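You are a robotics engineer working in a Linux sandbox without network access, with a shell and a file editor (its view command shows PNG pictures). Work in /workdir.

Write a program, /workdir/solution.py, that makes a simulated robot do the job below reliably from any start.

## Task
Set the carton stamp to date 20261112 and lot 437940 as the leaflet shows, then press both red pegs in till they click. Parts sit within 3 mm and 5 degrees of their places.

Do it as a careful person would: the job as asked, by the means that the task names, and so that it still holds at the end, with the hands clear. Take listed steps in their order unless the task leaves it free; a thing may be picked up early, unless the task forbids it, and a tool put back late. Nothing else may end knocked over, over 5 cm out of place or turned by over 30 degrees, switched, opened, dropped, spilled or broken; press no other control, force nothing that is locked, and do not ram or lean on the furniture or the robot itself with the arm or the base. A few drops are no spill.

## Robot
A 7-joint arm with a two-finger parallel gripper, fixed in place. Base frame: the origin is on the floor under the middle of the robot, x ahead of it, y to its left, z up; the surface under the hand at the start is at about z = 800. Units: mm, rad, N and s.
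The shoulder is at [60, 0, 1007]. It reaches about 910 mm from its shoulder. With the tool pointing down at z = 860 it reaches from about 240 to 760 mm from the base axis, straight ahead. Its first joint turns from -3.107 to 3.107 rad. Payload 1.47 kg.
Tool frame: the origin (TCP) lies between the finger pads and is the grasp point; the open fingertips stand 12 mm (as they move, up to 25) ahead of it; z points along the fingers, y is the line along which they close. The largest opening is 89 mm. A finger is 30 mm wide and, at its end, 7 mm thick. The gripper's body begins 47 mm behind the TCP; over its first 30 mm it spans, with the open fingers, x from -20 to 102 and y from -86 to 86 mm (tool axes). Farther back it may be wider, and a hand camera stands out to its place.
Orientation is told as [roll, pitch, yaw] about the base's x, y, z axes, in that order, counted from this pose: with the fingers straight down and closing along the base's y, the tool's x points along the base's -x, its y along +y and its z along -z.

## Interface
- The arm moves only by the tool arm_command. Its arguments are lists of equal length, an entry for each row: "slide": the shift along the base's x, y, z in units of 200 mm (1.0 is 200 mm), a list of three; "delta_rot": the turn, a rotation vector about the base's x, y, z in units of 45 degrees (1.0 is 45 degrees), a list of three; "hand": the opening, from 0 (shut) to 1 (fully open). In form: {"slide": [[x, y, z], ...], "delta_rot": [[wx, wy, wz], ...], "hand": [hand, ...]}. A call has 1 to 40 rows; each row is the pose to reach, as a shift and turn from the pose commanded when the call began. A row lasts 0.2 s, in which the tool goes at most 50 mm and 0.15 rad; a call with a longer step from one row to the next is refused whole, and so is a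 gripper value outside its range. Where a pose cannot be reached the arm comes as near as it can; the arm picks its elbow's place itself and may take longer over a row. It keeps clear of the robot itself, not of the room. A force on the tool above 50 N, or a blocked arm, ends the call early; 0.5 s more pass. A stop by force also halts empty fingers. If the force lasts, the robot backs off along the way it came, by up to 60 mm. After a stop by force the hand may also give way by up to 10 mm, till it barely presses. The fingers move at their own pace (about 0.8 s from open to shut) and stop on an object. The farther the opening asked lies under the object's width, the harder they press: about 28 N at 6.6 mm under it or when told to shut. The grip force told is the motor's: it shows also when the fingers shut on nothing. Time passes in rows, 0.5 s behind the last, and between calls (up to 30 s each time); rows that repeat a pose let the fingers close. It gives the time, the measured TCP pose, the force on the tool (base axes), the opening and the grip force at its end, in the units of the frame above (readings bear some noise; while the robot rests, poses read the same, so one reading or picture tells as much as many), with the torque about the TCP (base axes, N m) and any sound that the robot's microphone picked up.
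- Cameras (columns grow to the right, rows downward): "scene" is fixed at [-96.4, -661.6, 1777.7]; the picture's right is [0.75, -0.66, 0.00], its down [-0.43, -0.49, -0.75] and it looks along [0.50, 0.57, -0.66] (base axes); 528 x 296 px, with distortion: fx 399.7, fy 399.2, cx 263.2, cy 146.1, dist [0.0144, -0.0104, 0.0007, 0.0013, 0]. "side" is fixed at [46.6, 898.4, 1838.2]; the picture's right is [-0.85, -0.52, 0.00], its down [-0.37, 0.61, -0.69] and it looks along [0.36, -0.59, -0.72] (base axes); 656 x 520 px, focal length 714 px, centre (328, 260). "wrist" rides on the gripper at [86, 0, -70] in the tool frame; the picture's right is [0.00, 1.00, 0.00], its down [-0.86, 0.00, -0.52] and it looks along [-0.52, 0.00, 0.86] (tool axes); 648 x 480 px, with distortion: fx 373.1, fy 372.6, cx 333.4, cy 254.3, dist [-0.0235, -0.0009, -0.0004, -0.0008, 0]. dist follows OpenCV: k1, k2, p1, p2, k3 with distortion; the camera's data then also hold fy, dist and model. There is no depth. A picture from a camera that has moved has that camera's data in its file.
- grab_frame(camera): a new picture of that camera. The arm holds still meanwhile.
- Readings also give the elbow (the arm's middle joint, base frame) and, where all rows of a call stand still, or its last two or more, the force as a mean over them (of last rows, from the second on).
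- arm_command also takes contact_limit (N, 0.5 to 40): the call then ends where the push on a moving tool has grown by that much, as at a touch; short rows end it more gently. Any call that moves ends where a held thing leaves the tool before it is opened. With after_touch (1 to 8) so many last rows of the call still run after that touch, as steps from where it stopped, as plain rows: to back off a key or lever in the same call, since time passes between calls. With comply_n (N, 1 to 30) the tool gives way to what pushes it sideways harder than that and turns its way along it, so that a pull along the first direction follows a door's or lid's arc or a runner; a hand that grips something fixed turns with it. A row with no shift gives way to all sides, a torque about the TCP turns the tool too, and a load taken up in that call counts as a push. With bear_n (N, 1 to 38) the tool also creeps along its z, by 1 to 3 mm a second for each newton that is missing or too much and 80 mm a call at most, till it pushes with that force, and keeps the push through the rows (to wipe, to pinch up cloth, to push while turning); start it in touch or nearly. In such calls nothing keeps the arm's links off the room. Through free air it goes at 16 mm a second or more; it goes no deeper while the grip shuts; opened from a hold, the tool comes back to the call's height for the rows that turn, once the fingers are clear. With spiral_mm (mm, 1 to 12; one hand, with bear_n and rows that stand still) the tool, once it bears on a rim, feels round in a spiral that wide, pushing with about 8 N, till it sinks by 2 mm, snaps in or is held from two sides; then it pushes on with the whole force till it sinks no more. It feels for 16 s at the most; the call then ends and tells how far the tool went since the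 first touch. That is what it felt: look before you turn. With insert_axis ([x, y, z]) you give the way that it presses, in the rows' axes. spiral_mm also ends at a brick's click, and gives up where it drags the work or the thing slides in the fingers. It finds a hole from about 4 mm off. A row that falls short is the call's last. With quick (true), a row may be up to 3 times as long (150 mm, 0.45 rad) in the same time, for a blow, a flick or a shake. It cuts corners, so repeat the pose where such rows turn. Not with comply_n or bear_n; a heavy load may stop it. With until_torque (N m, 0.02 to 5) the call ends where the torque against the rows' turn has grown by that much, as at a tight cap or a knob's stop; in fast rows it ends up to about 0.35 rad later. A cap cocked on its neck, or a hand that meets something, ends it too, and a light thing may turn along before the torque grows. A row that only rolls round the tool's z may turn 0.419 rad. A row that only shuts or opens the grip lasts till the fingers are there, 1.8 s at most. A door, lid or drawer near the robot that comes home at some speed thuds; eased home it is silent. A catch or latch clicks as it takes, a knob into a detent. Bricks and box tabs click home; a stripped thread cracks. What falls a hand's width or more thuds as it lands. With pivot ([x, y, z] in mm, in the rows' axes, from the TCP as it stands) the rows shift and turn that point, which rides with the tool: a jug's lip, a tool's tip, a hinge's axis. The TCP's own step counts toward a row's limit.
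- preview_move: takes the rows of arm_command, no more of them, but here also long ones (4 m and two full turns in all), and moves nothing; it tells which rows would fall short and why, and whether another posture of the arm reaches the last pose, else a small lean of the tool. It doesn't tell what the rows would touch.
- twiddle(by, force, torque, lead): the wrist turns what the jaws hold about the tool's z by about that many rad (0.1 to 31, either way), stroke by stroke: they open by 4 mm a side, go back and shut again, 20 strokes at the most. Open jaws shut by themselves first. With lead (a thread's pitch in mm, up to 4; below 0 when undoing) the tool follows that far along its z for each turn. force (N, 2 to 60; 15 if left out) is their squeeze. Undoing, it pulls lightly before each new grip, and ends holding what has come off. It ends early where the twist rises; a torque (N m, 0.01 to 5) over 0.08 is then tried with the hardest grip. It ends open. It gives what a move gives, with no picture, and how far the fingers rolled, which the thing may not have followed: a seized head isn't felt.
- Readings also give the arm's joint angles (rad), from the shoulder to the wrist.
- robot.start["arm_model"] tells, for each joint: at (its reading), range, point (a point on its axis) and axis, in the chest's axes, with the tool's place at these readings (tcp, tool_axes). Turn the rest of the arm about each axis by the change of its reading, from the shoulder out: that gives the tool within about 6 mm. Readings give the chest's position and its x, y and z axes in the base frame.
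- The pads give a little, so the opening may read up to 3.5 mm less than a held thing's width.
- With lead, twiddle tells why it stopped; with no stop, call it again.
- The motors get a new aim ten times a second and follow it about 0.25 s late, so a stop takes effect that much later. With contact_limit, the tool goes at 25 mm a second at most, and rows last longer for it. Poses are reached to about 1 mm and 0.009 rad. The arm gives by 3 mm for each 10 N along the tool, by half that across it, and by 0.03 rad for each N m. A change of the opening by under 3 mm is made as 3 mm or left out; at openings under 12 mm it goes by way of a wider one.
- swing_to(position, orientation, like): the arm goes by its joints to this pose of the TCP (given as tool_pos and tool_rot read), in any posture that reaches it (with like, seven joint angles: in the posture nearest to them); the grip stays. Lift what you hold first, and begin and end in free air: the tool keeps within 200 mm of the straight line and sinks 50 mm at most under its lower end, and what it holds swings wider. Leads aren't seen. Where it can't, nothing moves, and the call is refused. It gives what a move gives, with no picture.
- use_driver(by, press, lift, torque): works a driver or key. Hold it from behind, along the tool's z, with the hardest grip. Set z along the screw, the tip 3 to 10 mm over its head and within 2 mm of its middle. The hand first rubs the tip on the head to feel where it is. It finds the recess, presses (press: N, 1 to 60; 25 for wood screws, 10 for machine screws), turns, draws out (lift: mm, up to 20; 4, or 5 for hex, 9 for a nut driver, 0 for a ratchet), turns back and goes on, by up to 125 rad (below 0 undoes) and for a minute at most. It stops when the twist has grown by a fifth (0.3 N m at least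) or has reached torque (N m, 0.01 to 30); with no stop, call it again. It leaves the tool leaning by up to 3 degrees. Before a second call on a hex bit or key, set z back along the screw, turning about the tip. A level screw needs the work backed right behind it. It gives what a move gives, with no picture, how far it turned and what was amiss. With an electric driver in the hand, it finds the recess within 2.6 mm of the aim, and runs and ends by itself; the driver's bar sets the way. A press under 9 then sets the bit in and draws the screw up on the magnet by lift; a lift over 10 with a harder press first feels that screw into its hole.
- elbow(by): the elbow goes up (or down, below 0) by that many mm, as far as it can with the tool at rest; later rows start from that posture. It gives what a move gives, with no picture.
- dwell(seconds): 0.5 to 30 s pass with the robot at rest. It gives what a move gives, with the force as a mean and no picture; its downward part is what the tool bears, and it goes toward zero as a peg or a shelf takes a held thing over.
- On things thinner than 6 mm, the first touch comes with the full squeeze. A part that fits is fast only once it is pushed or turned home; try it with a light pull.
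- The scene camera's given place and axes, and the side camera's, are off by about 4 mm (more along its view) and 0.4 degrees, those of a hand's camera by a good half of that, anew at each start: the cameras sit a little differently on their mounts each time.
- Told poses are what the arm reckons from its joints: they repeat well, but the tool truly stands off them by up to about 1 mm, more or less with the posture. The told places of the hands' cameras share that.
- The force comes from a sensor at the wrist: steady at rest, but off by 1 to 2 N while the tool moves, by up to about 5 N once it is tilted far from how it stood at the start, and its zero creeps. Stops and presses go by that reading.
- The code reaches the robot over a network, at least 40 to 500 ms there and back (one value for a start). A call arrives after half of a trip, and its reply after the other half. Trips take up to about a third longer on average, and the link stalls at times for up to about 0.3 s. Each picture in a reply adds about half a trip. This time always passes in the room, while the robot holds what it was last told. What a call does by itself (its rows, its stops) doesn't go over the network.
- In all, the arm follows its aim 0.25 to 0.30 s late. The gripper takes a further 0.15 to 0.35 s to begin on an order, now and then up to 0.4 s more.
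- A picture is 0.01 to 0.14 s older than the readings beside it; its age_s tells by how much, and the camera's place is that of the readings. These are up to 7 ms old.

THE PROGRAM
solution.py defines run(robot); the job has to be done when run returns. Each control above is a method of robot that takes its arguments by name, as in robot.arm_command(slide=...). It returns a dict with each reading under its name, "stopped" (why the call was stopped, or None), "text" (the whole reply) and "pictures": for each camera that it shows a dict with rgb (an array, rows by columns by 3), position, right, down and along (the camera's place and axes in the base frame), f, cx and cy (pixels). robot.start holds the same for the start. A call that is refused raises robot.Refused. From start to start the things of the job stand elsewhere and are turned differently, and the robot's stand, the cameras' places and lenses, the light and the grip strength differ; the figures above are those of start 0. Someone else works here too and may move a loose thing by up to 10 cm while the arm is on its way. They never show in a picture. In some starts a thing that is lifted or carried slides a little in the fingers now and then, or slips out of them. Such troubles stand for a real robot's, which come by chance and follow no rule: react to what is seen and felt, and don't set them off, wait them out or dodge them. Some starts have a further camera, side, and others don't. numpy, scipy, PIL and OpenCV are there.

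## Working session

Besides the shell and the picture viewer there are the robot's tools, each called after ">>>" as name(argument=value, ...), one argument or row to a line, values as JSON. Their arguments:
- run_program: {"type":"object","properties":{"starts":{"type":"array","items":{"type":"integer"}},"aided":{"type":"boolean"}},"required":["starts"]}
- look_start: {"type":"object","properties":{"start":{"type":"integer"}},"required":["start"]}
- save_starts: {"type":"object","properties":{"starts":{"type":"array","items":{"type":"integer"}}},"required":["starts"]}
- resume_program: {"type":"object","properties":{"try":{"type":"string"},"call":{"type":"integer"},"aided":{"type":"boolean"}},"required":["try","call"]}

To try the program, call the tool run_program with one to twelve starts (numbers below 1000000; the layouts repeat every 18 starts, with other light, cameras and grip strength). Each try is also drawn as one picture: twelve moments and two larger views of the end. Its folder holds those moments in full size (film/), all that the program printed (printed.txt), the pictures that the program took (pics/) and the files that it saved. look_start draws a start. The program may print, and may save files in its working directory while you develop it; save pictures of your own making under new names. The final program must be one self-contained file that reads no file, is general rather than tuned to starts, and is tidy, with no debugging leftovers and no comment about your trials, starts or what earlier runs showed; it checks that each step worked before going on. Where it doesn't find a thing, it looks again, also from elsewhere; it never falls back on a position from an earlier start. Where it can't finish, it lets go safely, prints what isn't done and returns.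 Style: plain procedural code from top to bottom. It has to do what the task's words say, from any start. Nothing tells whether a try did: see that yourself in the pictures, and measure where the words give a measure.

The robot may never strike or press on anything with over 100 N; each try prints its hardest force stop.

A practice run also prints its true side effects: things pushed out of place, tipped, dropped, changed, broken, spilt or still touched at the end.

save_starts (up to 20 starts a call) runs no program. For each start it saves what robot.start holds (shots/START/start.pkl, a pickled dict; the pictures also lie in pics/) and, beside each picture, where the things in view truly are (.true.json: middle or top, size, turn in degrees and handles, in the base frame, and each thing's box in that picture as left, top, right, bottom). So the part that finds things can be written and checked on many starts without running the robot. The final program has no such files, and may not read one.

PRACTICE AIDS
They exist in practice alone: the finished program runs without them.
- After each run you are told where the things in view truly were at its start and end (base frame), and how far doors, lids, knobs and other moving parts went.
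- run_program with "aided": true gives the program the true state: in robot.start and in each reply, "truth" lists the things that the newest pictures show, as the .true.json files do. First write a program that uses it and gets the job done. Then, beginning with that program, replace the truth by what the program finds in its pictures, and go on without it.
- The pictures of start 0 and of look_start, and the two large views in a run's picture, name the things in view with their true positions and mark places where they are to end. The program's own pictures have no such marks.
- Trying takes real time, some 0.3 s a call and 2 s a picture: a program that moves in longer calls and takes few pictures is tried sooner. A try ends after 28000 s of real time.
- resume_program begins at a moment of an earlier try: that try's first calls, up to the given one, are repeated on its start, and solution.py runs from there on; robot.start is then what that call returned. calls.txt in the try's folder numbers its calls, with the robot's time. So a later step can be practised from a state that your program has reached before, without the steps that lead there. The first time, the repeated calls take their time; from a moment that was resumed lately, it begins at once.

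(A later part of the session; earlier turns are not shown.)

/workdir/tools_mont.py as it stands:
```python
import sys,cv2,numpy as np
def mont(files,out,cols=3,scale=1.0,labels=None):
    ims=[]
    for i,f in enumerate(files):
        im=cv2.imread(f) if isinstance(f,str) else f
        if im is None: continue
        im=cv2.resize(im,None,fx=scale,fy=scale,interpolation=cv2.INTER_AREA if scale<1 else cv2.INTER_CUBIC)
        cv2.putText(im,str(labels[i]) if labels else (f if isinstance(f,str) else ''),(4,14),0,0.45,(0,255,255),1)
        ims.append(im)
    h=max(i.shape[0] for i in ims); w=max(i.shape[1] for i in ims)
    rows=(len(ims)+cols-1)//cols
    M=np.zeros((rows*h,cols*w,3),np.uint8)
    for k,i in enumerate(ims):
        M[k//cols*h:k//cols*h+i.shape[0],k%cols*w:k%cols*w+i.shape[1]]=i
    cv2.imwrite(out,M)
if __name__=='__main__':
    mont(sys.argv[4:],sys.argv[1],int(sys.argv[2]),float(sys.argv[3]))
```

>>> run_program(
  starts=[3,4,6,7,10,11,12,15,16],
)

```text
start 3: the program ran to its end; ended at 812 s after 540 calls; force stops 0; side effects: none; picture: runs/013_start3/film.png
truly, at the start (base frame, mm): brass stamp frame middle [637.0, 116.0, 817.0], turned -88.0 degrees; number two type block middle [734.0, 4.0, 815.0], turned 19.0 degrees; number zero type block middle [610.0, 479.0, 815.0], turned 11.0 degrees; number two type block middle [354.0, 292.0, 815.0], turned -91.0 degrees; number six type block middle [519.0, -139.0, 815.0], turned 79.0 degrees; number one type block middle [762.0, 140.0, 815.0], turned -103.0 degrees; number one type block middle [485.0, 219.0, 815.0], turned -6.0 degrees; number one type block middle [492.0, 78.0, 815.0], turned -52.0 degrees; number two type block middle [765.0, 194.0, 815.0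], turned 120.0 degrees; number four type block middle [715.0, -217.0, 821.0], turned 66.0 degrees; number three type block middle [483.0, 328.0, 815.0], turned -34.0 degrees; number seven type block middle [422.0, -175.0, 815.0], turned 85.0 degrees; number nine type block middle [590.0, -64.0, 815.0], turned -89.0 degrees; number four type block middle [524.0, -19.0, 815.0], turned 41.0 degrees; number zero type block middle [790.0, 407.0, 815.0], turned 41.0 degrees; red locking peg middle [449.0, -13.0, 810.0], turned -6.0 degrees
truly, at the end (base frame, mm): brass stamp frame middle [637.0, 116.0, 817.0], turned -88.0 degrees; number two type block middle [666.0, 212.0, 820.0], turned -88.0 degrees; number zero type block middle [666.0, 188.0, 820.0], turned -88.0 degrees; number two type block middle [670.0, 45.0, 820.0], turned -88.0 degrees; number six type block middle [668.0, 140.0, 820.0], turned -89.0 degrees; number one type block middle [668.0, 116.0, 820.0], turned -88.0 degrees; number one type block middle [669.0, 68.0, 820.0], turned -88.0 degrees; number one type block middle [669.0, 92.0, 820.0], turned -88.0 degrees; number two type block middle [667.0, 164.0, 820.0], turned -89.0 degrees; number four type block middle [614.0, 67.0, 820.0], turned -88.0 degrees; number three type block middle [612.0, 139.0, 820.0], turned -88.0 degrees; number seven type block middle [612.0, 115.0, 820.0], turned -88.0 degrees; number nine type block middle [613.0, 91.0, 820.0], turned -88.0 degrees; number four type block middle [611.0, 162.0, 820.0], turned -88.0 degrees; number zero type block middle [615.0, 43.0, 820.0], turned -88.0 degrees; red locking peg middle [621.0, 19.0, 830.0], turned -88.0 degrees
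Stopped: the peg  could not be set in
Not done, by row and pocket: lot 9

start 4: the program ran to its end; ended at 837 s after 521 calls; force stops 1, the hardest at 67 N; side effects: none; picture: runs/013_start4/film.png
truly, at the start (base frame, mm): brass stamp frame middle [370.0, 43.0, 817.0], turned -90.0 degrees; number two type block middle [683.0, 278.0, 815.0], turned 77.0 degrees; number zero type block middle [666.0, 125.0, 815.0], turned -10.0 degrees; number two type block middle [504.0, 275.0, 815.0], turned 0.0 degrees; number six type block middle [658.0, -31.0, 815.0], turned 26.0 degrees; number one type block middle [503.0, 207.0, 822.0], turned 40.0 degrees; number one type block middle [690.0, -131.0, 815.0], turned -163.0 degrees; number one type block middle [601.0, -39.0, 815.0], turned -131.0 degrees; number two type block middle [736.0, -82.0, 815.0], turned -154.0 degrees; number four type block middle [542.0, -24.0, 815.0], turned -153.0 degrees; number three type block middle [699.0, 344.0, 815.0], turned 99.0 degrees; number seven type block middle [684.0, -82.0, 815.0], turned -148.0 degrees; number nine type block middle [481.0, -127.0, 815.0], turned -11.0 degrees; number four type block middle [577.0, -161.0, 815.0], turned -43.0 degrees; number zero type block middle [739.0, 150.0, 815.0], turned 88.0 degrees; red locking peg middle [704.0, 24.0, 810.0], turned 87.0 degrees
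truly, at the end (base frame, mm): brass stamp frame middle [371.0, 43.0, 817.0], turned -90.0 degrees; number two type block middle [402.0, -29.0, 820.0], turned -89.0 degrees; number zero type block middle [401.0, 115.0, 820.0], turned -90.0 degrees; number two type block middle [401.0, 139.0, 820.0], turned -90.0 degrees; number six type block middle [401.0, 67.0, 820.0], turned -90.0 degrees; number one type block middle [401.0, 43.0, 820.0], turned -90.0 degrees; number one type block middle [401.0, -5.0, 820.0], turned -90.0 degrees; number one type block middle [402.0, 19.0, 820.0], turned -89.0 degrees; number two type block middle [401.0, 91.0, 820.0], turned -90.0 degrees; number four type block middle [345.0, 91.0, 820.0], turned -90.0 degrees; number three type block middle [345.0, 67.0, 820.0], turned -90.0 degrees; number seven type block middle [345.0, 43.0, 820.0], turned -90.0 degrees; number nine type block middle [346.0, 19.0, 820.0], turned -90.0 degrees; number four type block middle [346.0, -5.0, 820.0], turned -90.0 degrees; number zero type block middle [346.0, -29.0, 820.0], turned -90.0 degrees; red locking peg middle [402.0, -53.0, 825.0], turned -90.0 degrees
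Stopped: the peg  could not be set in
Not done, by row and pocket: lot 9

start 6: the program ran to its end; ended at 941 s after 544 calls; force stops 0; side effects: none; picture: runs/013_start6/film.png
truly, at the start (base frame, mm): brass stamp frame middle [623.0, 251.0, 817.0], turned -41.0 degrees; number two type block middle [727.0, 295.0, 815.0], turned -145.0 degrees; number zero type block middle [449.0, 180.0, 815.0], turned 164.0 degrees; number two type block middle [508.0, 360.0, 815.0], turned -126.0 degrees; number six type block middle [559.0, 12.0, 815.0], turned -147.0 degrees; number one type block middle [328.0, 503.0, 815.0], turned -26.0 degrees; number one type block middle [387.0, 555.0, 815.0], turned -139.0 degrees; number one type block middle [438.0, 596.0, 815.0], turned 139.0 degrees; number two type block middle [373.0, 204.0, 815.0], turned 17.0 degrees; number four type block middle [613.0, 451.0, 815.0], turned -65.0 degrees; number three type block middle [419.0, 248.0, 815.0], turned -64.0 degrees; number seven type block middle [551.0, 81.0, 815.0], turned 32.0 degrees; number nine type block middle [570.0, 163.0, 815.0], turned 90.0 degrees; number four type block middle [675.0, -69.0, 815.0], turned 88.0 degrees; number zero type block middle [643.0, 408.0, 815.0], turned 36.0 degrees; red locking peg middle [577.0, 546.0, 810.0], turned -39.0 degrees
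truly, at the end (base frame, mm): brass stamp frame middle [623.0, 251.0, 817.0], turned -41.0 degrees; number two type block middle [571.0, 337.0, 820.0], turned -41.0 degrees; number zero type block middle [661.0, 185.0, 820.0], turned -41.0 degrees; number two type block middle [607.0, 306.0, 820.0], turned -41.0 degrees; number six type block middle [625.0, 290.0, 820.0], turned -41.0 degrees; number one type block middle [661.0, 259.0, 820.0], turned -41.0 degrees; number one type block middle [643.0, 274.0, 820.0], turned -41.0 degrees; number one type block middle [680.0, 243.0, 820.0], turned -41.0 degrees; number two type block middle [698.0, 227.0, 820.0], turned -41.0 degrees; number four type block middle [571.0, 263.0, 820.0], turned -41.0 degrees; number three type block middle [589.0, 248.0, 820.0], turned -41.0 degrees; number seven type block middle [607.0, 232.0, 820.0], turned -41.0 degrees; number nine type block middle [626.0, 216.0, 820.0], turned -41.0 degrees; number four type block middle [643.0, 201.0, 820.0], turned -41.0 degrees; number zero type block middle [589.0, 321.0, 820.0], turned -41.0 degrees; red locking peg middle [577.0, 546.0, 810.0], turned -39.0 degrees
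Stopped: the peg  could not be set in
Not done, by row and pocket: lot 9

start 7: the program ran to its end; ended at 960 s after 578 calls; force stops 0; side effects: none; picture: runs/013_start7/film.png
truly, at the start (base frame, mm): brass stamp frame middle [581.0, 11.0, 817.0], turned -88.0 degrees; number two type block middle [474.0, -25.0, 815.0], turned 93.0 degrees; number zero type block middle [419.0, 236.0, 815.0], turned -105.0 degrees; number two type block middle [510.0, 173.0, 815.0], turned -162.0 degrees; number six type block middle [827.0, -224.0, 815.0], turned -139.0 degrees; number one type block middle [475.0, 418.0, 815.0], turned 102.0 degrees; number one type block middle [436.0, 161.0, 815.0], turned 36.0 degrees; number one type block middle [740.0, 435.0, 815.0], turned 43.0 degrees; number two type block middle [446.0, 81.0, 815.0], turned 45.0 degrees; number four type block middle [613.0, -368.0, 815.0], turned -21.0 degrees; number three type block middle [479.0, 288.0, 815.0], turned 89.0 degrees; number seven type block middle [678.0, -103.0, 815.0], turned -167.0 degrees; number nine type block middle [423.0, -77.0, 815.0], turned 114.0 degrees; number four type block middle [735.0, 14.0, 815.0], turned 18.0 degrees; number zero type block middle [382.0, 123.0, 815.0], turned -134.0 degrees; red locking peg middle [739.0, -51.0, 810.0], turned -73.0 degrees
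truly, at the end (base frame, mm): brass stamp frame middle [580.0, 11.0, 817.0], turned -88.0 degrees; number two type block middle [608.0, 108.0, 820.0], turned -88.0 degrees; number zero type block middle [558.0, -61.0, 820.0], turned -88.0 degrees; number two type block middle [614.0, -59.0, 820.0], turned -88.0 degrees; number six type block middle [610.0, 37.0, 820.0], turned -88.0 degrees; number one type block middle [613.0, -11.0, 820.0], turned -88.0 degrees; number one type block middle [612.0, 12.0, 820.0], turned -88.0 degrees; number one type block middle [613.0, -35.0, 820.0], turned -88.0 degrees; number two type block middle [610.0, 60.0, 820.0], turned -88.0 degrees; number four type block middle [557.0, -38.0, 820.0], turned -88.0 degrees; number three type block middle [554.0, 35.0, 820.0], turned -88.0 degrees; number seven type block middle [555.0, 10.0, 820.0], turned -88.0 degrees; number nine type block middle [556.0, -14.0, 820.0], turned -88.0 degrees; number four type block middle [554.0, 58.0, 820.0], turned -88.0 degrees; number zero type block middle [608.0, 84.0, 820.0], turned -88.0 degrees; red locking peg middle [615.0, -84.0, 825.0], turned -90.0 degrees
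Stopped: the peg  could not be set in
Not done, by row and pocket: lot 9

start 10: the program ran to its end; ended at 906 s after 626 calls; force stops 0; side effects: none; picture: runs/013_start10/film.png
truly, at the start (base frame, mm): brass stamp frame middle [683.0, 59.0, 817.0], turned -2.0 degrees; number two type block middle [618.0, 357.0, 815.0], turned -178.0 degrees; number zero type block middle [404.0, 96.0, 815.0], turned 93.0 degrees; number two type block middle [454.0, -75.0, 815.0], turned 109.0 degrees; number six type block middle [523.0, -85.0, 815.0], turned 7.0 degrees; number one type block middle [550.0, 166.0, 815.0], turned -138.0 degrees; number one type block middle [621.0, 154.0, 821.0], turned 9.0 degrees; number one type block middle [402.0, 160.0, 815.0], turned -179.0 degrees; number two type block middle [553.0, -146.0, 815.0], turned -124.0 degrees; number four type block middle [457.0, -134.0, 815.0], turned -2.0 degrees; number three type block middle [699.0, -72.0, 815.0], turned 46.0 degrees; number seven type block middle [534.0, -339.0, 815.0], turned -13.0 degrees; number nine type block middle [601.0, -44.0, 815.0], turned -173.0 degrees; number four type block middle [668.0, -404.0, 815.0], turned -147.0 degrees; number zero type block middle [826.0, 204.0, 815.0], turned -56.0 degrees; red locking peg middle [813.0, -166.0, 810.0], turned -114.0 degrees
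truly, at the end (base frame, mm): brass stamp frame middle [683.0, 59.0, 817.0], turned -2.0 degrees; number two type block middle [756.0, 87.0, 820.0], turned -2.0 degrees; number zero type block middle [612.0, 93.0, 820.0], turned -2.0 degrees; number two type block middle [636.0, 91.0, 820.0], turned -2.0 degrees; number six type block middle [661.0, 90.0, 820.0], turned -2.0 degrees; number one type block middle [733.0, 88.0, 820.0], turned -2.0 degrees; number one type block middle [685.0, 89.0, 820.0], turned -3.0 degrees; number one type block middle [709.0, 88.0, 820.0], turned -2.0 degrees; number two type block middle [589.0, 93.0, 820.0], turned -2.0 degrees; number four type block middle [634.0, 35.0, 820.0], turned -3.0 degrees; number three type block middle [658.0, 34.0, 820.0], turned -3.0 degrees; number seven type block middle [683.0, 33.0, 820.0], turned -2.0 degrees; number nine type block middle [707.0, 33.0, 820.0], turned -2.0 degrees; number four type block middle [730.0, 31.0, 820.0], turned -2.0 degrees; number zero type block middle [754.0, 31.0, 820.0], turned -3.0 degrees; red locking peg middle [813.0, -166.0, 810.0], turned -114.0 degrees
Stopped: the peg  could not be set in
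Not done, by row and pocket: date 9, lot 9

start 11: the program ran to its end; ended at 873 s after 563 calls; force stops 0; side effects: none; picture: runs/013_start11/film.png
truly, at the start (base frame, mm): brass stamp frame middle [613.0, 66.0, 817.0], turned -90.0 degrees; number two type block middle [543.0, 251.0, 815.0], turned -59.0 degrees; number zero type block middle [673.0, 478.0, 815.0], turned -137.0 degrees; number two type block middle [728.0, 143.0, 815.0], turned -58.0 degrees; number six type block middle [687.0, -296.0, 815.0], turned -120.0 degrees; number one type block middle [491.0, 333.0, 815.0], turned -71.0 degrees; number one type block middle [736.0, 95.0, 815.0], turned 141.0 degrees; number one type block middle [737.0, 378.0, 815.0], turned 158.0 degrees; number two type block middle [507.0, 443.0, 815.0], turned 76.0 degrees; number four type block middle [472.0, 34.0, 815.0], turned 58.0 degrees; number three type block middle [601.0, 496.0, 815.0], turned -177.0 degrees; number seven type block middle [491.0, -163.0, 815.0], turned 6.0 degrees; number nine type block middle [515.0, -21.0, 815.0], turned -51.0 degrees; number four type block middle [521.0, -82.0, 815.0], turned -1.0 degrees; number zero type block middle [669.0, 231.0, 814.0], turned 164.0 degrees; red locking peg middle [436.0, 224.0, 810.0], turned 86.0 degrees
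truly, at the end (base frame, mm): brass stamp frame middle [613.0, 66.0, 817.0], turned -90.0 degrees; number two type block middle [644.0, 114.0, 820.0], turned -90.0 degrees; number zero type block middle [644.0, 138.0, 820.0], turned -90.0 degrees; number two type block middle [644.0, 162.0, 820.0], turned -90.0 degrees; number six type block middle [644.0, 91.0, 820.0], turned -90.0 degrees; number one type block middle [644.0, 42.0, 820.0], turned -90.0 degrees; number one type block middle [644.0, 66.0, 820.0], turned -90.0 degrees; number one type block middle [644.0, 18.0, 820.0], turned -90.0 degrees; number two type block middle [644.0, -6.0, 820.0], turned -90.0 degrees; number four type block middle [588.0, 114.0, 820.0], turned -90.0 degrees; number three type block middle [588.0, 90.0, 820.0], turned -91.0 degrees; number seven type block middle [588.0, 66.0, 820.0], turned -90.0 degrees; number nine type block middle [588.0, 42.0, 820.0], turned -90.0 degrees; number four type block middle [588.0, 18.0, 820.0], turned -91.0 degrees; number zero type block middle [588.0, -6.0, 820.0], turned -90.0 degrees; red locking peg middle [500.0, 231.0, 820.0], turned 89.0 degrees
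The stamp is set to date 20261112 and lot 437940, and both pegs have clicked.

start 12: the program ran to its end; ended at 782 s after 503 calls; force stops 0; side effects: none; picture: runs/013_start12/film.png
truly, at the start (base frame, mm): brass stamp frame middle [763.0, 21.0, 817.0], turned -94.0 degrees; number two type block middle [552.0, -46.0, 815.0], turned -32.0 degrees; number zero type block middle [518.0, 170.0, 815.0], turned 94.0 degrees; number two type block middle [607.0, 454.0, 815.0], turned -34.0 degrees; number six type block middle [601.0, 88.0, 815.0], turned -67.0 degrees; number one type block middle [851.0, 269.0, 815.0], turned -168.0 degrees; number one type block middle [645.0, -42.0, 815.0], turned -137.0 degrees; number one type block middle [654.0, 167.0, 815.0], turned 40.0 degrees; number two type block middle [642.0, 401.0, 810.0], turned -83.0 degrees; number four type block middle [685.0, -317.0, 815.0], turned 109.0 degrees; number three type block middle [730.0, 360.0, 821.0], turned 118.0 degrees; number seven type block middle [770.0, -346.0, 815.0], turned -133.0 degrees; number nine type block middle [602.0, -90.0, 815.0], turned -74.0 degrees; number four type block middle [544.0, -163.0, 815.0], turned -49.0 degrees; number zero type block middle [613.0, 30.0, 815.0], turned 66.0 degrees; red locking peg middle [538.0, 95.0, 810.0], turned 162.0 degrees
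truly, at the end (base frame, mm): brass stamp frame middle [725.0, 20.0, 817.0], turned -93.0 degrees; number two type block middle [760.0, 114.0, 820.0], turned -93.0 degrees; number zero type block middle [697.0, -51.0, 820.0], turned -93.0 degrees; number two type block middle [758.0, 66.0, 820.0], turned -93.0 degrees; number six type block middle [757.0, 43.0, 820.0], turned -93.0 degrees; number one type block middle [754.0, -29.0, 820.0], turned -93.0 degrees; number one type block middle [756.0, 18.0, 820.0], turned -93.0 degrees; number one type block middle [755.0, -6.0, 820.0], turned -93.0 degrees; number two type block middle [753.0, -54.0, 820.0], turned -93.0 degrees; number four type block middle [698.0, -27.0, 820.0], turned -93.0 degrees; number three type block middle [701.0, 45.0, 820.0], turned -93.0 degrees; number seven type block middle [700.0, 21.0, 820.0], turned -93.0 degrees; number nine type block middle [699.0, -3.0, 820.0], turned -93.0 degrees; number four type block middle [702.0, 69.0, 820.0], turned -93.0 degrees; number zero type block middle [759.0, 90.0, 820.0], turned -93.0 degrees; red locking peg middle [746.0, -77.0, 830.0], turned -93.0 degrees
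Stopped: a peg did not click
Not done, by row and pocket: date 9, lot 9

start 15: the program ran to its end; ended at 768 s after 473 calls; force stops 0; side effects: none; picture: runs/013_start15/film.png
truly, at the start (base frame, mm): brass stamp frame middle [579.0, 20.0, 817.0], turned -97.0 degrees; number two type block middle [377.0, 168.0, 815.0], turned 72.0 degrees; number zero type block middle [578.0, 229.0, 821.0], turned -22.0 degrees; number two type block middle [548.0, 354.0, 815.0], turned 48.0 degrees; number six type block middle [647.0, -147.0, 815.0], turned -63.0 degrees; number one type block middle [397.0, 292.0, 815.0], turned 151.0 degrees; number one type block middle [633.0, 396.0, 815.0], turned 91.0 degrees; number one type block middle [686.0, 82.0, 815.0], turned 33.0 degrees; number two type block middle [701.0, 27.0, 815.0], turned -136.0 degrees; number four type block middle [511.0, -395.0, 815.0], turned 61.0 degrees; number three type block middle [764.0, 325.0, 815.0], turned 18.0 degrees; number seven type block middle [541.0, -144.0, 815.0], turned 41.0 degrees; number nine type block middle [445.0, -211.0, 815.0], turned -25.0 degrees; number four type block middle [435.0, -265.0, 815.0], turned -30.0 degrees; number zero type block middle [509.0, 269.0, 815.0], turned -138.0 degrees; red locking peg middle [425.0, -14.0, 810.0], turned 178.0 degrees
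truly, at the end (base frame, mm): brass stamp frame middle [579.0, 20.0, 817.0], turned -97.0 degrees; number two type block middle [615.0, 63.0, 820.0], turned -97.0 degrees; number zero type block middle [617.0, 87.0, 820.0], turned -97.0 degrees; number two type block middle [601.0, -56.0, 820.0], turned -97.0 degrees; number six type block middle [612.0, 40.0, 820.0], turned -97.0 degrees; number one type block middle [607.0, -8.0, 820.0], turned -97.0 degrees; number one type block middle [604.0, -31.0, 820.0], turned -97.0 degrees; number one type block middle [609.0, 16.0, 820.0], turned -97.0 degrees; number two type block middle [620.0, 111.0, 820.0], turned -97.0 degrees; number four type block middle [548.0, -25.0, 820.0], turned -97.0 degrees; number three type block middle [556.0, 46.0, 820.0], turned -96.0 degrees; number seven type block middle [554.0, 23.0, 820.0], turned -97.0 degrees; number nine type block middle [551.0, -2.0, 820.0], turned -97.0 degrees; number four type block middle [559.0, 70.0, 820.0], turned -97.0 degrees; number zero type block middle [546.0, -49.0, 820.0], turned -97.0 degrees; red locking peg middle [425.0, -14.0, 810.0], turned 178.0 degrees
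Stopped: the peg  could not be set in
Not done, by row and pocket: date 9, lot 9

start 16: the program ran to its end; ended at 1193 s after 701 calls; force stops 2, the hardest at 73 N; side effects: none; picture: runs/013_start16/film.png
truly, at the start (base frame, mm): brass stamp frame middle [627.0, -60.0, 817.0], turned -90.0 degrees; number two type block middle [683.0, 238.0, 821.0], turned 111.0 degrees; number zero type block middle [728.0, -52.0, 815.0], turned 165.0 degrees; number two type block middle [451.0, 87.0, 815.0], turned -167.0 degrees; number six type block middle [460.0, 12.0, 815.0], turned -74.0 degrees; number one type block middle [575.0, 330.0, 815.0], turned 83.0 degrees; number one type block middle [745.0, 62.0, 815.0], turned -41.0 degrees; number one type block middle [518.0, 66.0, 815.0], turned 8.0 degrees; number two type block middle [539.0, -64.0, 815.0], turned -38.0 degrees; number four type block middle [651.0, -445.0, 815.0], turned 33.0 degrees; number three type block middle [779.0, 268.0, 815.0], turned -124.0 degrees; number seven type block middle [496.0, -124.0, 815.0], turned 173.0 degrees; number nine type block middle [736.0, -212.0, 815.0], turned 78.0 degrees; number four type block middle [591.0, -212.0, 815.0], turned -112.0 degrees; number zero type block middle [754.0, 180.0, 815.0], turned -83.0 degrees; red locking peg middle [530.0, -191.0, 810.0], turned -116.0 degrees
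truly, at the end (base frame, mm): brass stamp frame middle [626.0, -61.0, 817.0], turned -90.0 degrees; number two type block middle [657.0, -133.0, 820.0], turned -90.0 degrees; number zero type block middle [658.0, 11.0, 820.0], turned -91.0 degrees; number two type block middle [658.0, -13.0, 820.0], turned -91.0 degrees; number six type block middle [657.0, -36.0, 820.0], turned -90.0 degrees; number one type block middle [657.0, -85.0, 820.0], turned -90.0 degrees; number one type block middle [657.0, -61.0, 820.0], turned -91.0 degrees; number one type block middle [657.0, -109.0, 820.0], turned -90.0 degrees; number two type block middle [658.0, 35.0, 820.0], turned -90.0 degrees; number four type block middle [601.0, -108.0, 820.0], turned -90.0 degrees; number three type block middle [601.0, -36.0, 820.0], turned -90.0 degrees; number seven type block middle [601.0, -61.0, 820.0], turned -90.0 degrees; number nine type block middle [601.0, -84.0, 820.0], turned -90.0 degrees; number four type block middle [602.0, -12.0, 820.0], turned -90.0 degrees; number zero type block middle [601.0, -132.0, 820.0], turned -91.0 degrees; red locking peg middle [597.0, -154.0, 833.0], turned 90.0 degrees
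Stopped: a peg did not click
Not done, by row and pocket: lot 9
```

```bash
cd /workdir && cat > pg.sh <<'EOF'
#!/bin/bash
for r in "${@:3}"; do echo "== $r"; awk '/examine peg/{f=1} f{print}' runs/$1_start$r/trace.txt | grep -v " frame 0\.\| grip 0\|new block\|gone block None\|SHORT stopped in row [0-9]*: touch\|SHORT None.*, 1[0-9]\.[0-9]\] \[\|SHORT None.*, [5-9]\.[0-9]\] \[\| gripped 0\.[3-9]" | awk '/ press / && !/snap/ && !/stopped/ {p=$0; n++; next} {if(p!=""){print p, "(" n ")"; p=""; n=0} print}' | sed 's/  */ /g; s/\[.mean force.*//; s/SHORT stopped in row [0-9]*: /S:/' | cut -c1-112 | head -$2; done
EOF
chmod +x pg.sh; ./pg.sh 013 44 11 3
```

```text
== 11
464s L86 examine peg None [435. 227. 814.]
476s L90 identify peg None 0.0 [0.57 0.56 0.3 0.28 0.21] [435.7 229.1 810.7] [-1. 0. 0.]
482s L91 take peg 0.74 True [-0.3 0.2 0. ] [436. 229. 811.] lean 60 open 41
498s L93 S:the force on the tool changed by as much as was asked; the commanded pose now lies on the row's line,
498s L93 down [0.3 0.1 0.7] [-0.4, -0.8, 0.8] lean 30 0
503s L94 take peg 0.74 True [-0.2 -0.5 0. ] [500. 230. 815.] lean 0 open 41
521s L96 S:the force on the tool changed by as much as was asked; the commanded pose now lies on the row's line,
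521s L96 in (30.5, 8) [-0.1 0.2 17.3] [0. 1. 8.8] [-0.7, -0.1, 0.4] lean 0 ["stopped in row 7: the force on the 
524s L96 bear [0.2 1. 7.8] [-3.3, -0.6, 7.7] 
529s L97 sits 0.31 [ 0.3 -0.6 5.6] 0.6
538s L100 sits 0.41 [ 0.1 -0.8 5.1] 1.1
556s L101 press [ 0.7 -0.1 -18. ] 6.0 [-12.0, -0.8, 23.5] [] (11)
560s L101 examine peg None [374. 30. 814.]
571s L105 identify peg None 0.0 [0.63 0.62 0.36 0.3 0.22] [372.8 28.4 810.4] [-1. -0. -0.02]
575s L106 take peg 0.68 True [-0.3 -0.1 0. ] [372. 28. 810.] lean 1 open 41
590s L108 S:the force on the tool changed by as much as was asked; the commanded pose now lies on the row's line
590s L108 down [-0.2 0.1 0.8] [-0.5, 0.1, 0.3] lean 0 90
601s L109 take peg 0.6 True [ 0.4 -0.1 0. ] [500. 170. 810.] lean 60 open 41
620s L111 S:the force on the tool changed by as much as was asked; the commanded pose now lies on the row's line
620s L111 down [0.2 0.5 0.2] [-0.2, -0.3, 0.3] lean 30 0
625s L112 take peg 0.74 True [-0.4 0. 0. ] [500. 200. 815.] lean 0 open 41
642s L114 S:the force on the tool changed by as much as was asked; the commanded pose now lies on the row's line
642s L114 in (-25.5, 8) [-0.1 -0.3 27.8] [-0.3 0.4 27.9] [-1.9, 0.1, 2.4] lean 0 ["stopped in row 3: the force o
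644s L114 bear [-0. 0.4 27.8] [-5.4, 0.5, 8.3] 
660s L114 spiral [ 1.3 -7.7 22.3] [-1.3, -0.1, 0.3] 
663s L115 SLID 0.33 [ 1. -0.7 -3.6] [ 0.3 1.4 -0.1]
671s L116 SLID 0.26 [-1.2 -0.5 -0.5] [ 0.3 0.1 -0.2]
676s L116 S:the force on the tool changed by as much as was asked; the commanded pose now lies on the row's line
676s L116 down [ 0.1 0.4 -0.6] [-0.8, -0.3, -0.2] lean 0 0
679s L116 examine peg None [500. 80. 815.]
690s L120 new peg [597. -48. 814.] 293
690s L120 identify peg None 0.0 [0.62 0.62 0.3 0.29 0.22] [497.9 80.9 815.7] [0.01 0.02 1. ]
694s L121 take peg 0.75 True [0.3 0.5 0. ] [498. 81. 816.] lean 1 open 41
707s L123 S:the force on the tool changed by as much as was asked; the commanded pose now lies on the row's line
707s L123 down [-0.3 -0.6 0.6] [-0.7, 0.2, -0.1] lean 0 0
710s L123 examine peg None [597. -48. 814.]
722s L127 identify peg None 0.0 [0.68 0.43 0.39 0.35 0.3 ] [590.5 -29.7 825.3] [-0.02 0.01 -1. ]
727s L128 take peg 0.92 True [-0.2 -0.1 0. ] [590. -30. 825.] lean 1 open 41
740s L130 S:the force on the tool changed by as much as was asked; the commanded pose now lies on the row's line
740s L130 down [ 0.3 -0.6 10.5] [-0.6, -0.1, 0.1] lean 0 180
746s L131 take peg 0.3 True [0.8 0.6 0. ] [501. -10. 815.] lean 0 open 41
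746s L131 examine peg None [501. -10. 815.]
758s L135 identify peg None 0.0 [0.63 0.62 0.39 0.33 0.29] [499.7 -10.5 825.4] [ 0. -0. -1.]
764s L136 take peg 0.55 True [0.5 1.5 0. ] [500. -9. 825.] lean 40 open 41
== 3
401s L75 examine peg None [425. 168. 814.]
413s L79 identify peg None 0.0 [0.67 0.66 0.46 0.34 0.33] [428.8 172.3 809.9] [-1. -0.01 -0.02]
419s L80 take peg 0.71 True [-0.3 -0.3 0. ] [428. 172. 810.] lean 1 open 41
433s L82 S:the force on the tool changed by as much as was asked; the commanded pose now lies on the row's line,
433s L82 down [0.1 0.5 0.2] [-0.5, -0.1, 0.9] lean 0 90
440s L83 take peg 0.64 True [-0.2 -0.6 0. ] [440. 350. 810.] lean 60 open 41
459s L85 S:the force on the tool changed by as much as was asked; the commanded pose now lies on the row's line,
459s L85 down [ 0.3 -0.1 1. ] [-0.5, -0.1, 1.0] lean 30 0
464s L86 take peg 0.72 True [-0.1 0.3 0. ] [500. 200. 815.] lean 0 open 41
483s L88 S:the force on the tool changed by as much as was asked; the commanded pose now lies on the row's line,
483s L88 in (30.5, 8) [ 0.6 0.7 17.3] [-0.3 0.6 10. ] [-0.5, 0.3, 1.5] lean 0 ["stopped in row 7: the force on t
485s L88 bear [-0.1 0.5 9.5] [-2.3, 0.7, 7.7] 
502s L88 spiral [-0.2 -0.4 4.5] [3.7, 1.8, 5.8] 
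507s L89 sits 0.79 [-0. 0.7 5.4] 0.6
518s L90 press [ 2.8 0.3 -0.5] 4.5 [-0.7, 0.4, 22.8] [] (7)
520s L90 press [ 0.2 0.1 -4.9] 4.5 [-2.5, -0.4, 21.7] ['heard: snap']
525s L90 examine peg None [451. -13. 814.]
535s L94 identify peg None 0.0 [0.68 0.67 0.36 0.31 0.23] [454. -12.9 810.1] [-1. -0. -0.03]
538s L95 take peg 0.91 True [-0.2 -0.5 0. ] [454. -13. 810.] lean 1 open 41
555s L97 S:the force on the tool changed by as much as was asked; the commanded pose now lies on the row's line,
555s L97 down [-0.1 -0.1 0.3] [-0.4, -0.2, 0.9] lean 0 90
562s L98 take peg 0.51 True [-0.5 -0.1 0. ] [439. 350. 810.] lean 60 open 41
578s L100 S:the force on the tool changed by as much as was asked; the commanded pose now lies on the row's line
578s L100 down [-0.1 -0.5 0.3] [-0.2, -0.2, 1.0] lean 30 0
583s L101 take peg 0.76 True [-0.4 -0.3 0. ] [440. 319. 815.] lean 0 open 41
600s L103 S:the force on the tool changed by as much as was asked; the commanded pose now lies on the row's line
600s L103 in (-25.5, 8) [-0.2 0.2 17.8] [-0.5 0.2 9.4] [-0.3, 0.5, 2.5] lean 0 ["stopped in row 7: the force on 
602s L103 bear [-0.8 0.5 7.9] [-1.3, 0.9, 7.4] 
607s L104 sits 0.29 [-0.1 1.2 5.7] 0.4
614s L107 sits 0.35 [-0.4 0.8 4.1] 1.5
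614s L107 examine peg None [615. 19. 824.]
626s L111 identify peg None 0.0 [0.7 0.39 0.36 0.34 0.27] [618.8 18.9 826. ] [-0. 0.45 0.89]
626s L111 BLOCKED None [619. 19. 826.]
626s L111 examine peg None [619. 19. 826.]
639s L115 identify peg None 0.0 [0.57 0.4 0.28 0.26 0.23] [618.1 19.2 826.2] [0.01 0.44 0.9 ]
639s L115 BLOCKED None [618. 19. 826.]
639s L115 examine peg None [618. 19. 826.]
651s L119 identify peg None 0.0 [0.68 0.34 0.32 0.3 0.27] [618.3 19.2 825.6] [-0.01 0.42 0.91]
651s L119 BLOCKED None [618. 19. 826.]
651s L119 examine peg None [618. 19. 826.]
665s L123 identify peg None 0.0 [0.67 0.33 0.32 0.29 0.28] [618.5 19.1 825.9] [-0. 0.45 0.9 ]
665s L123 BLOCKED None [619. 19. 826.]
665s L123 examine peg None [619. 19. 826.]
677s L127 identify peg None 0.0 [0.62 0.34 0.34 0.31 0.29] [618.4 18.9 826.3] [-0. -0.42 0.91]
```

```bash
cd /workdir && grep " press " runs/013_start11/trace.txt | head -12 | cut -c1-100; python3 - <<'EOF'
import glob
from tools_mont import mont
def P(r): return sorted(glob.glob(f'/workdir/runs/013_start{r}/pics/*wrist.png'),key=lambda f:int(f.split('/')[-1].split('_')[0]))
a,b=P(11),P(3)
idx=[96,97,98,99,101,114]; j=[103,104,106]
mont([a[i] for i in idx]+[b[i] for i in j],'/workdir/view/a.png',3,0.72,[f'L{i}' for i in idx+j])
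EOF
```

```text
545s L101 press [-0.2 -0.2  1.7] 6.0 [-0.3, -0.2, -0.2] []
546s L101 press [ 0.1 -0.2 -1.7] 6.0 [-0.5, 0.1, -0.4] []
547s L101 press [ 0.2 -0.3 -5.7] 6.0 [-0.3, 0.1, -0.1] []
548s L101 press [-0.3  0.6 -8.6] 6.0 [-0.5, 0.1, -0.3] []
549s L101 press [  0.3   0.  -11.9] 6.0 [-0.2, 0.0, -0.3] []
550s L101 press [ -0.    0.  -15.6] 6.0 [-0.4, -0.1, -0.2] []
551s L101 press [  0.5   0.2 -17.8] 6.0 [-0.5, 0.0, 1.8] []
552s L101 press [  0.7   0.  -17.9] 6.0 [-4.2, -0.3, 8.4] []
554s L101 press [  0.6   0.  -17.9] 6.0 [-5.5, -0.8, 12.8] []
554s L101 press [  0.7  -0.1 -18. ] 6.0 [-9.3, -1.0, 18.8] []
556s L101 press [  0.7  -0.1 -18. ] 6.0 [-12.0, -0.8, 23.5] []
850s L146 press [ 0.  -0.6  1.3] 5.7 [-0.3, -0.1, -0.7] []
```

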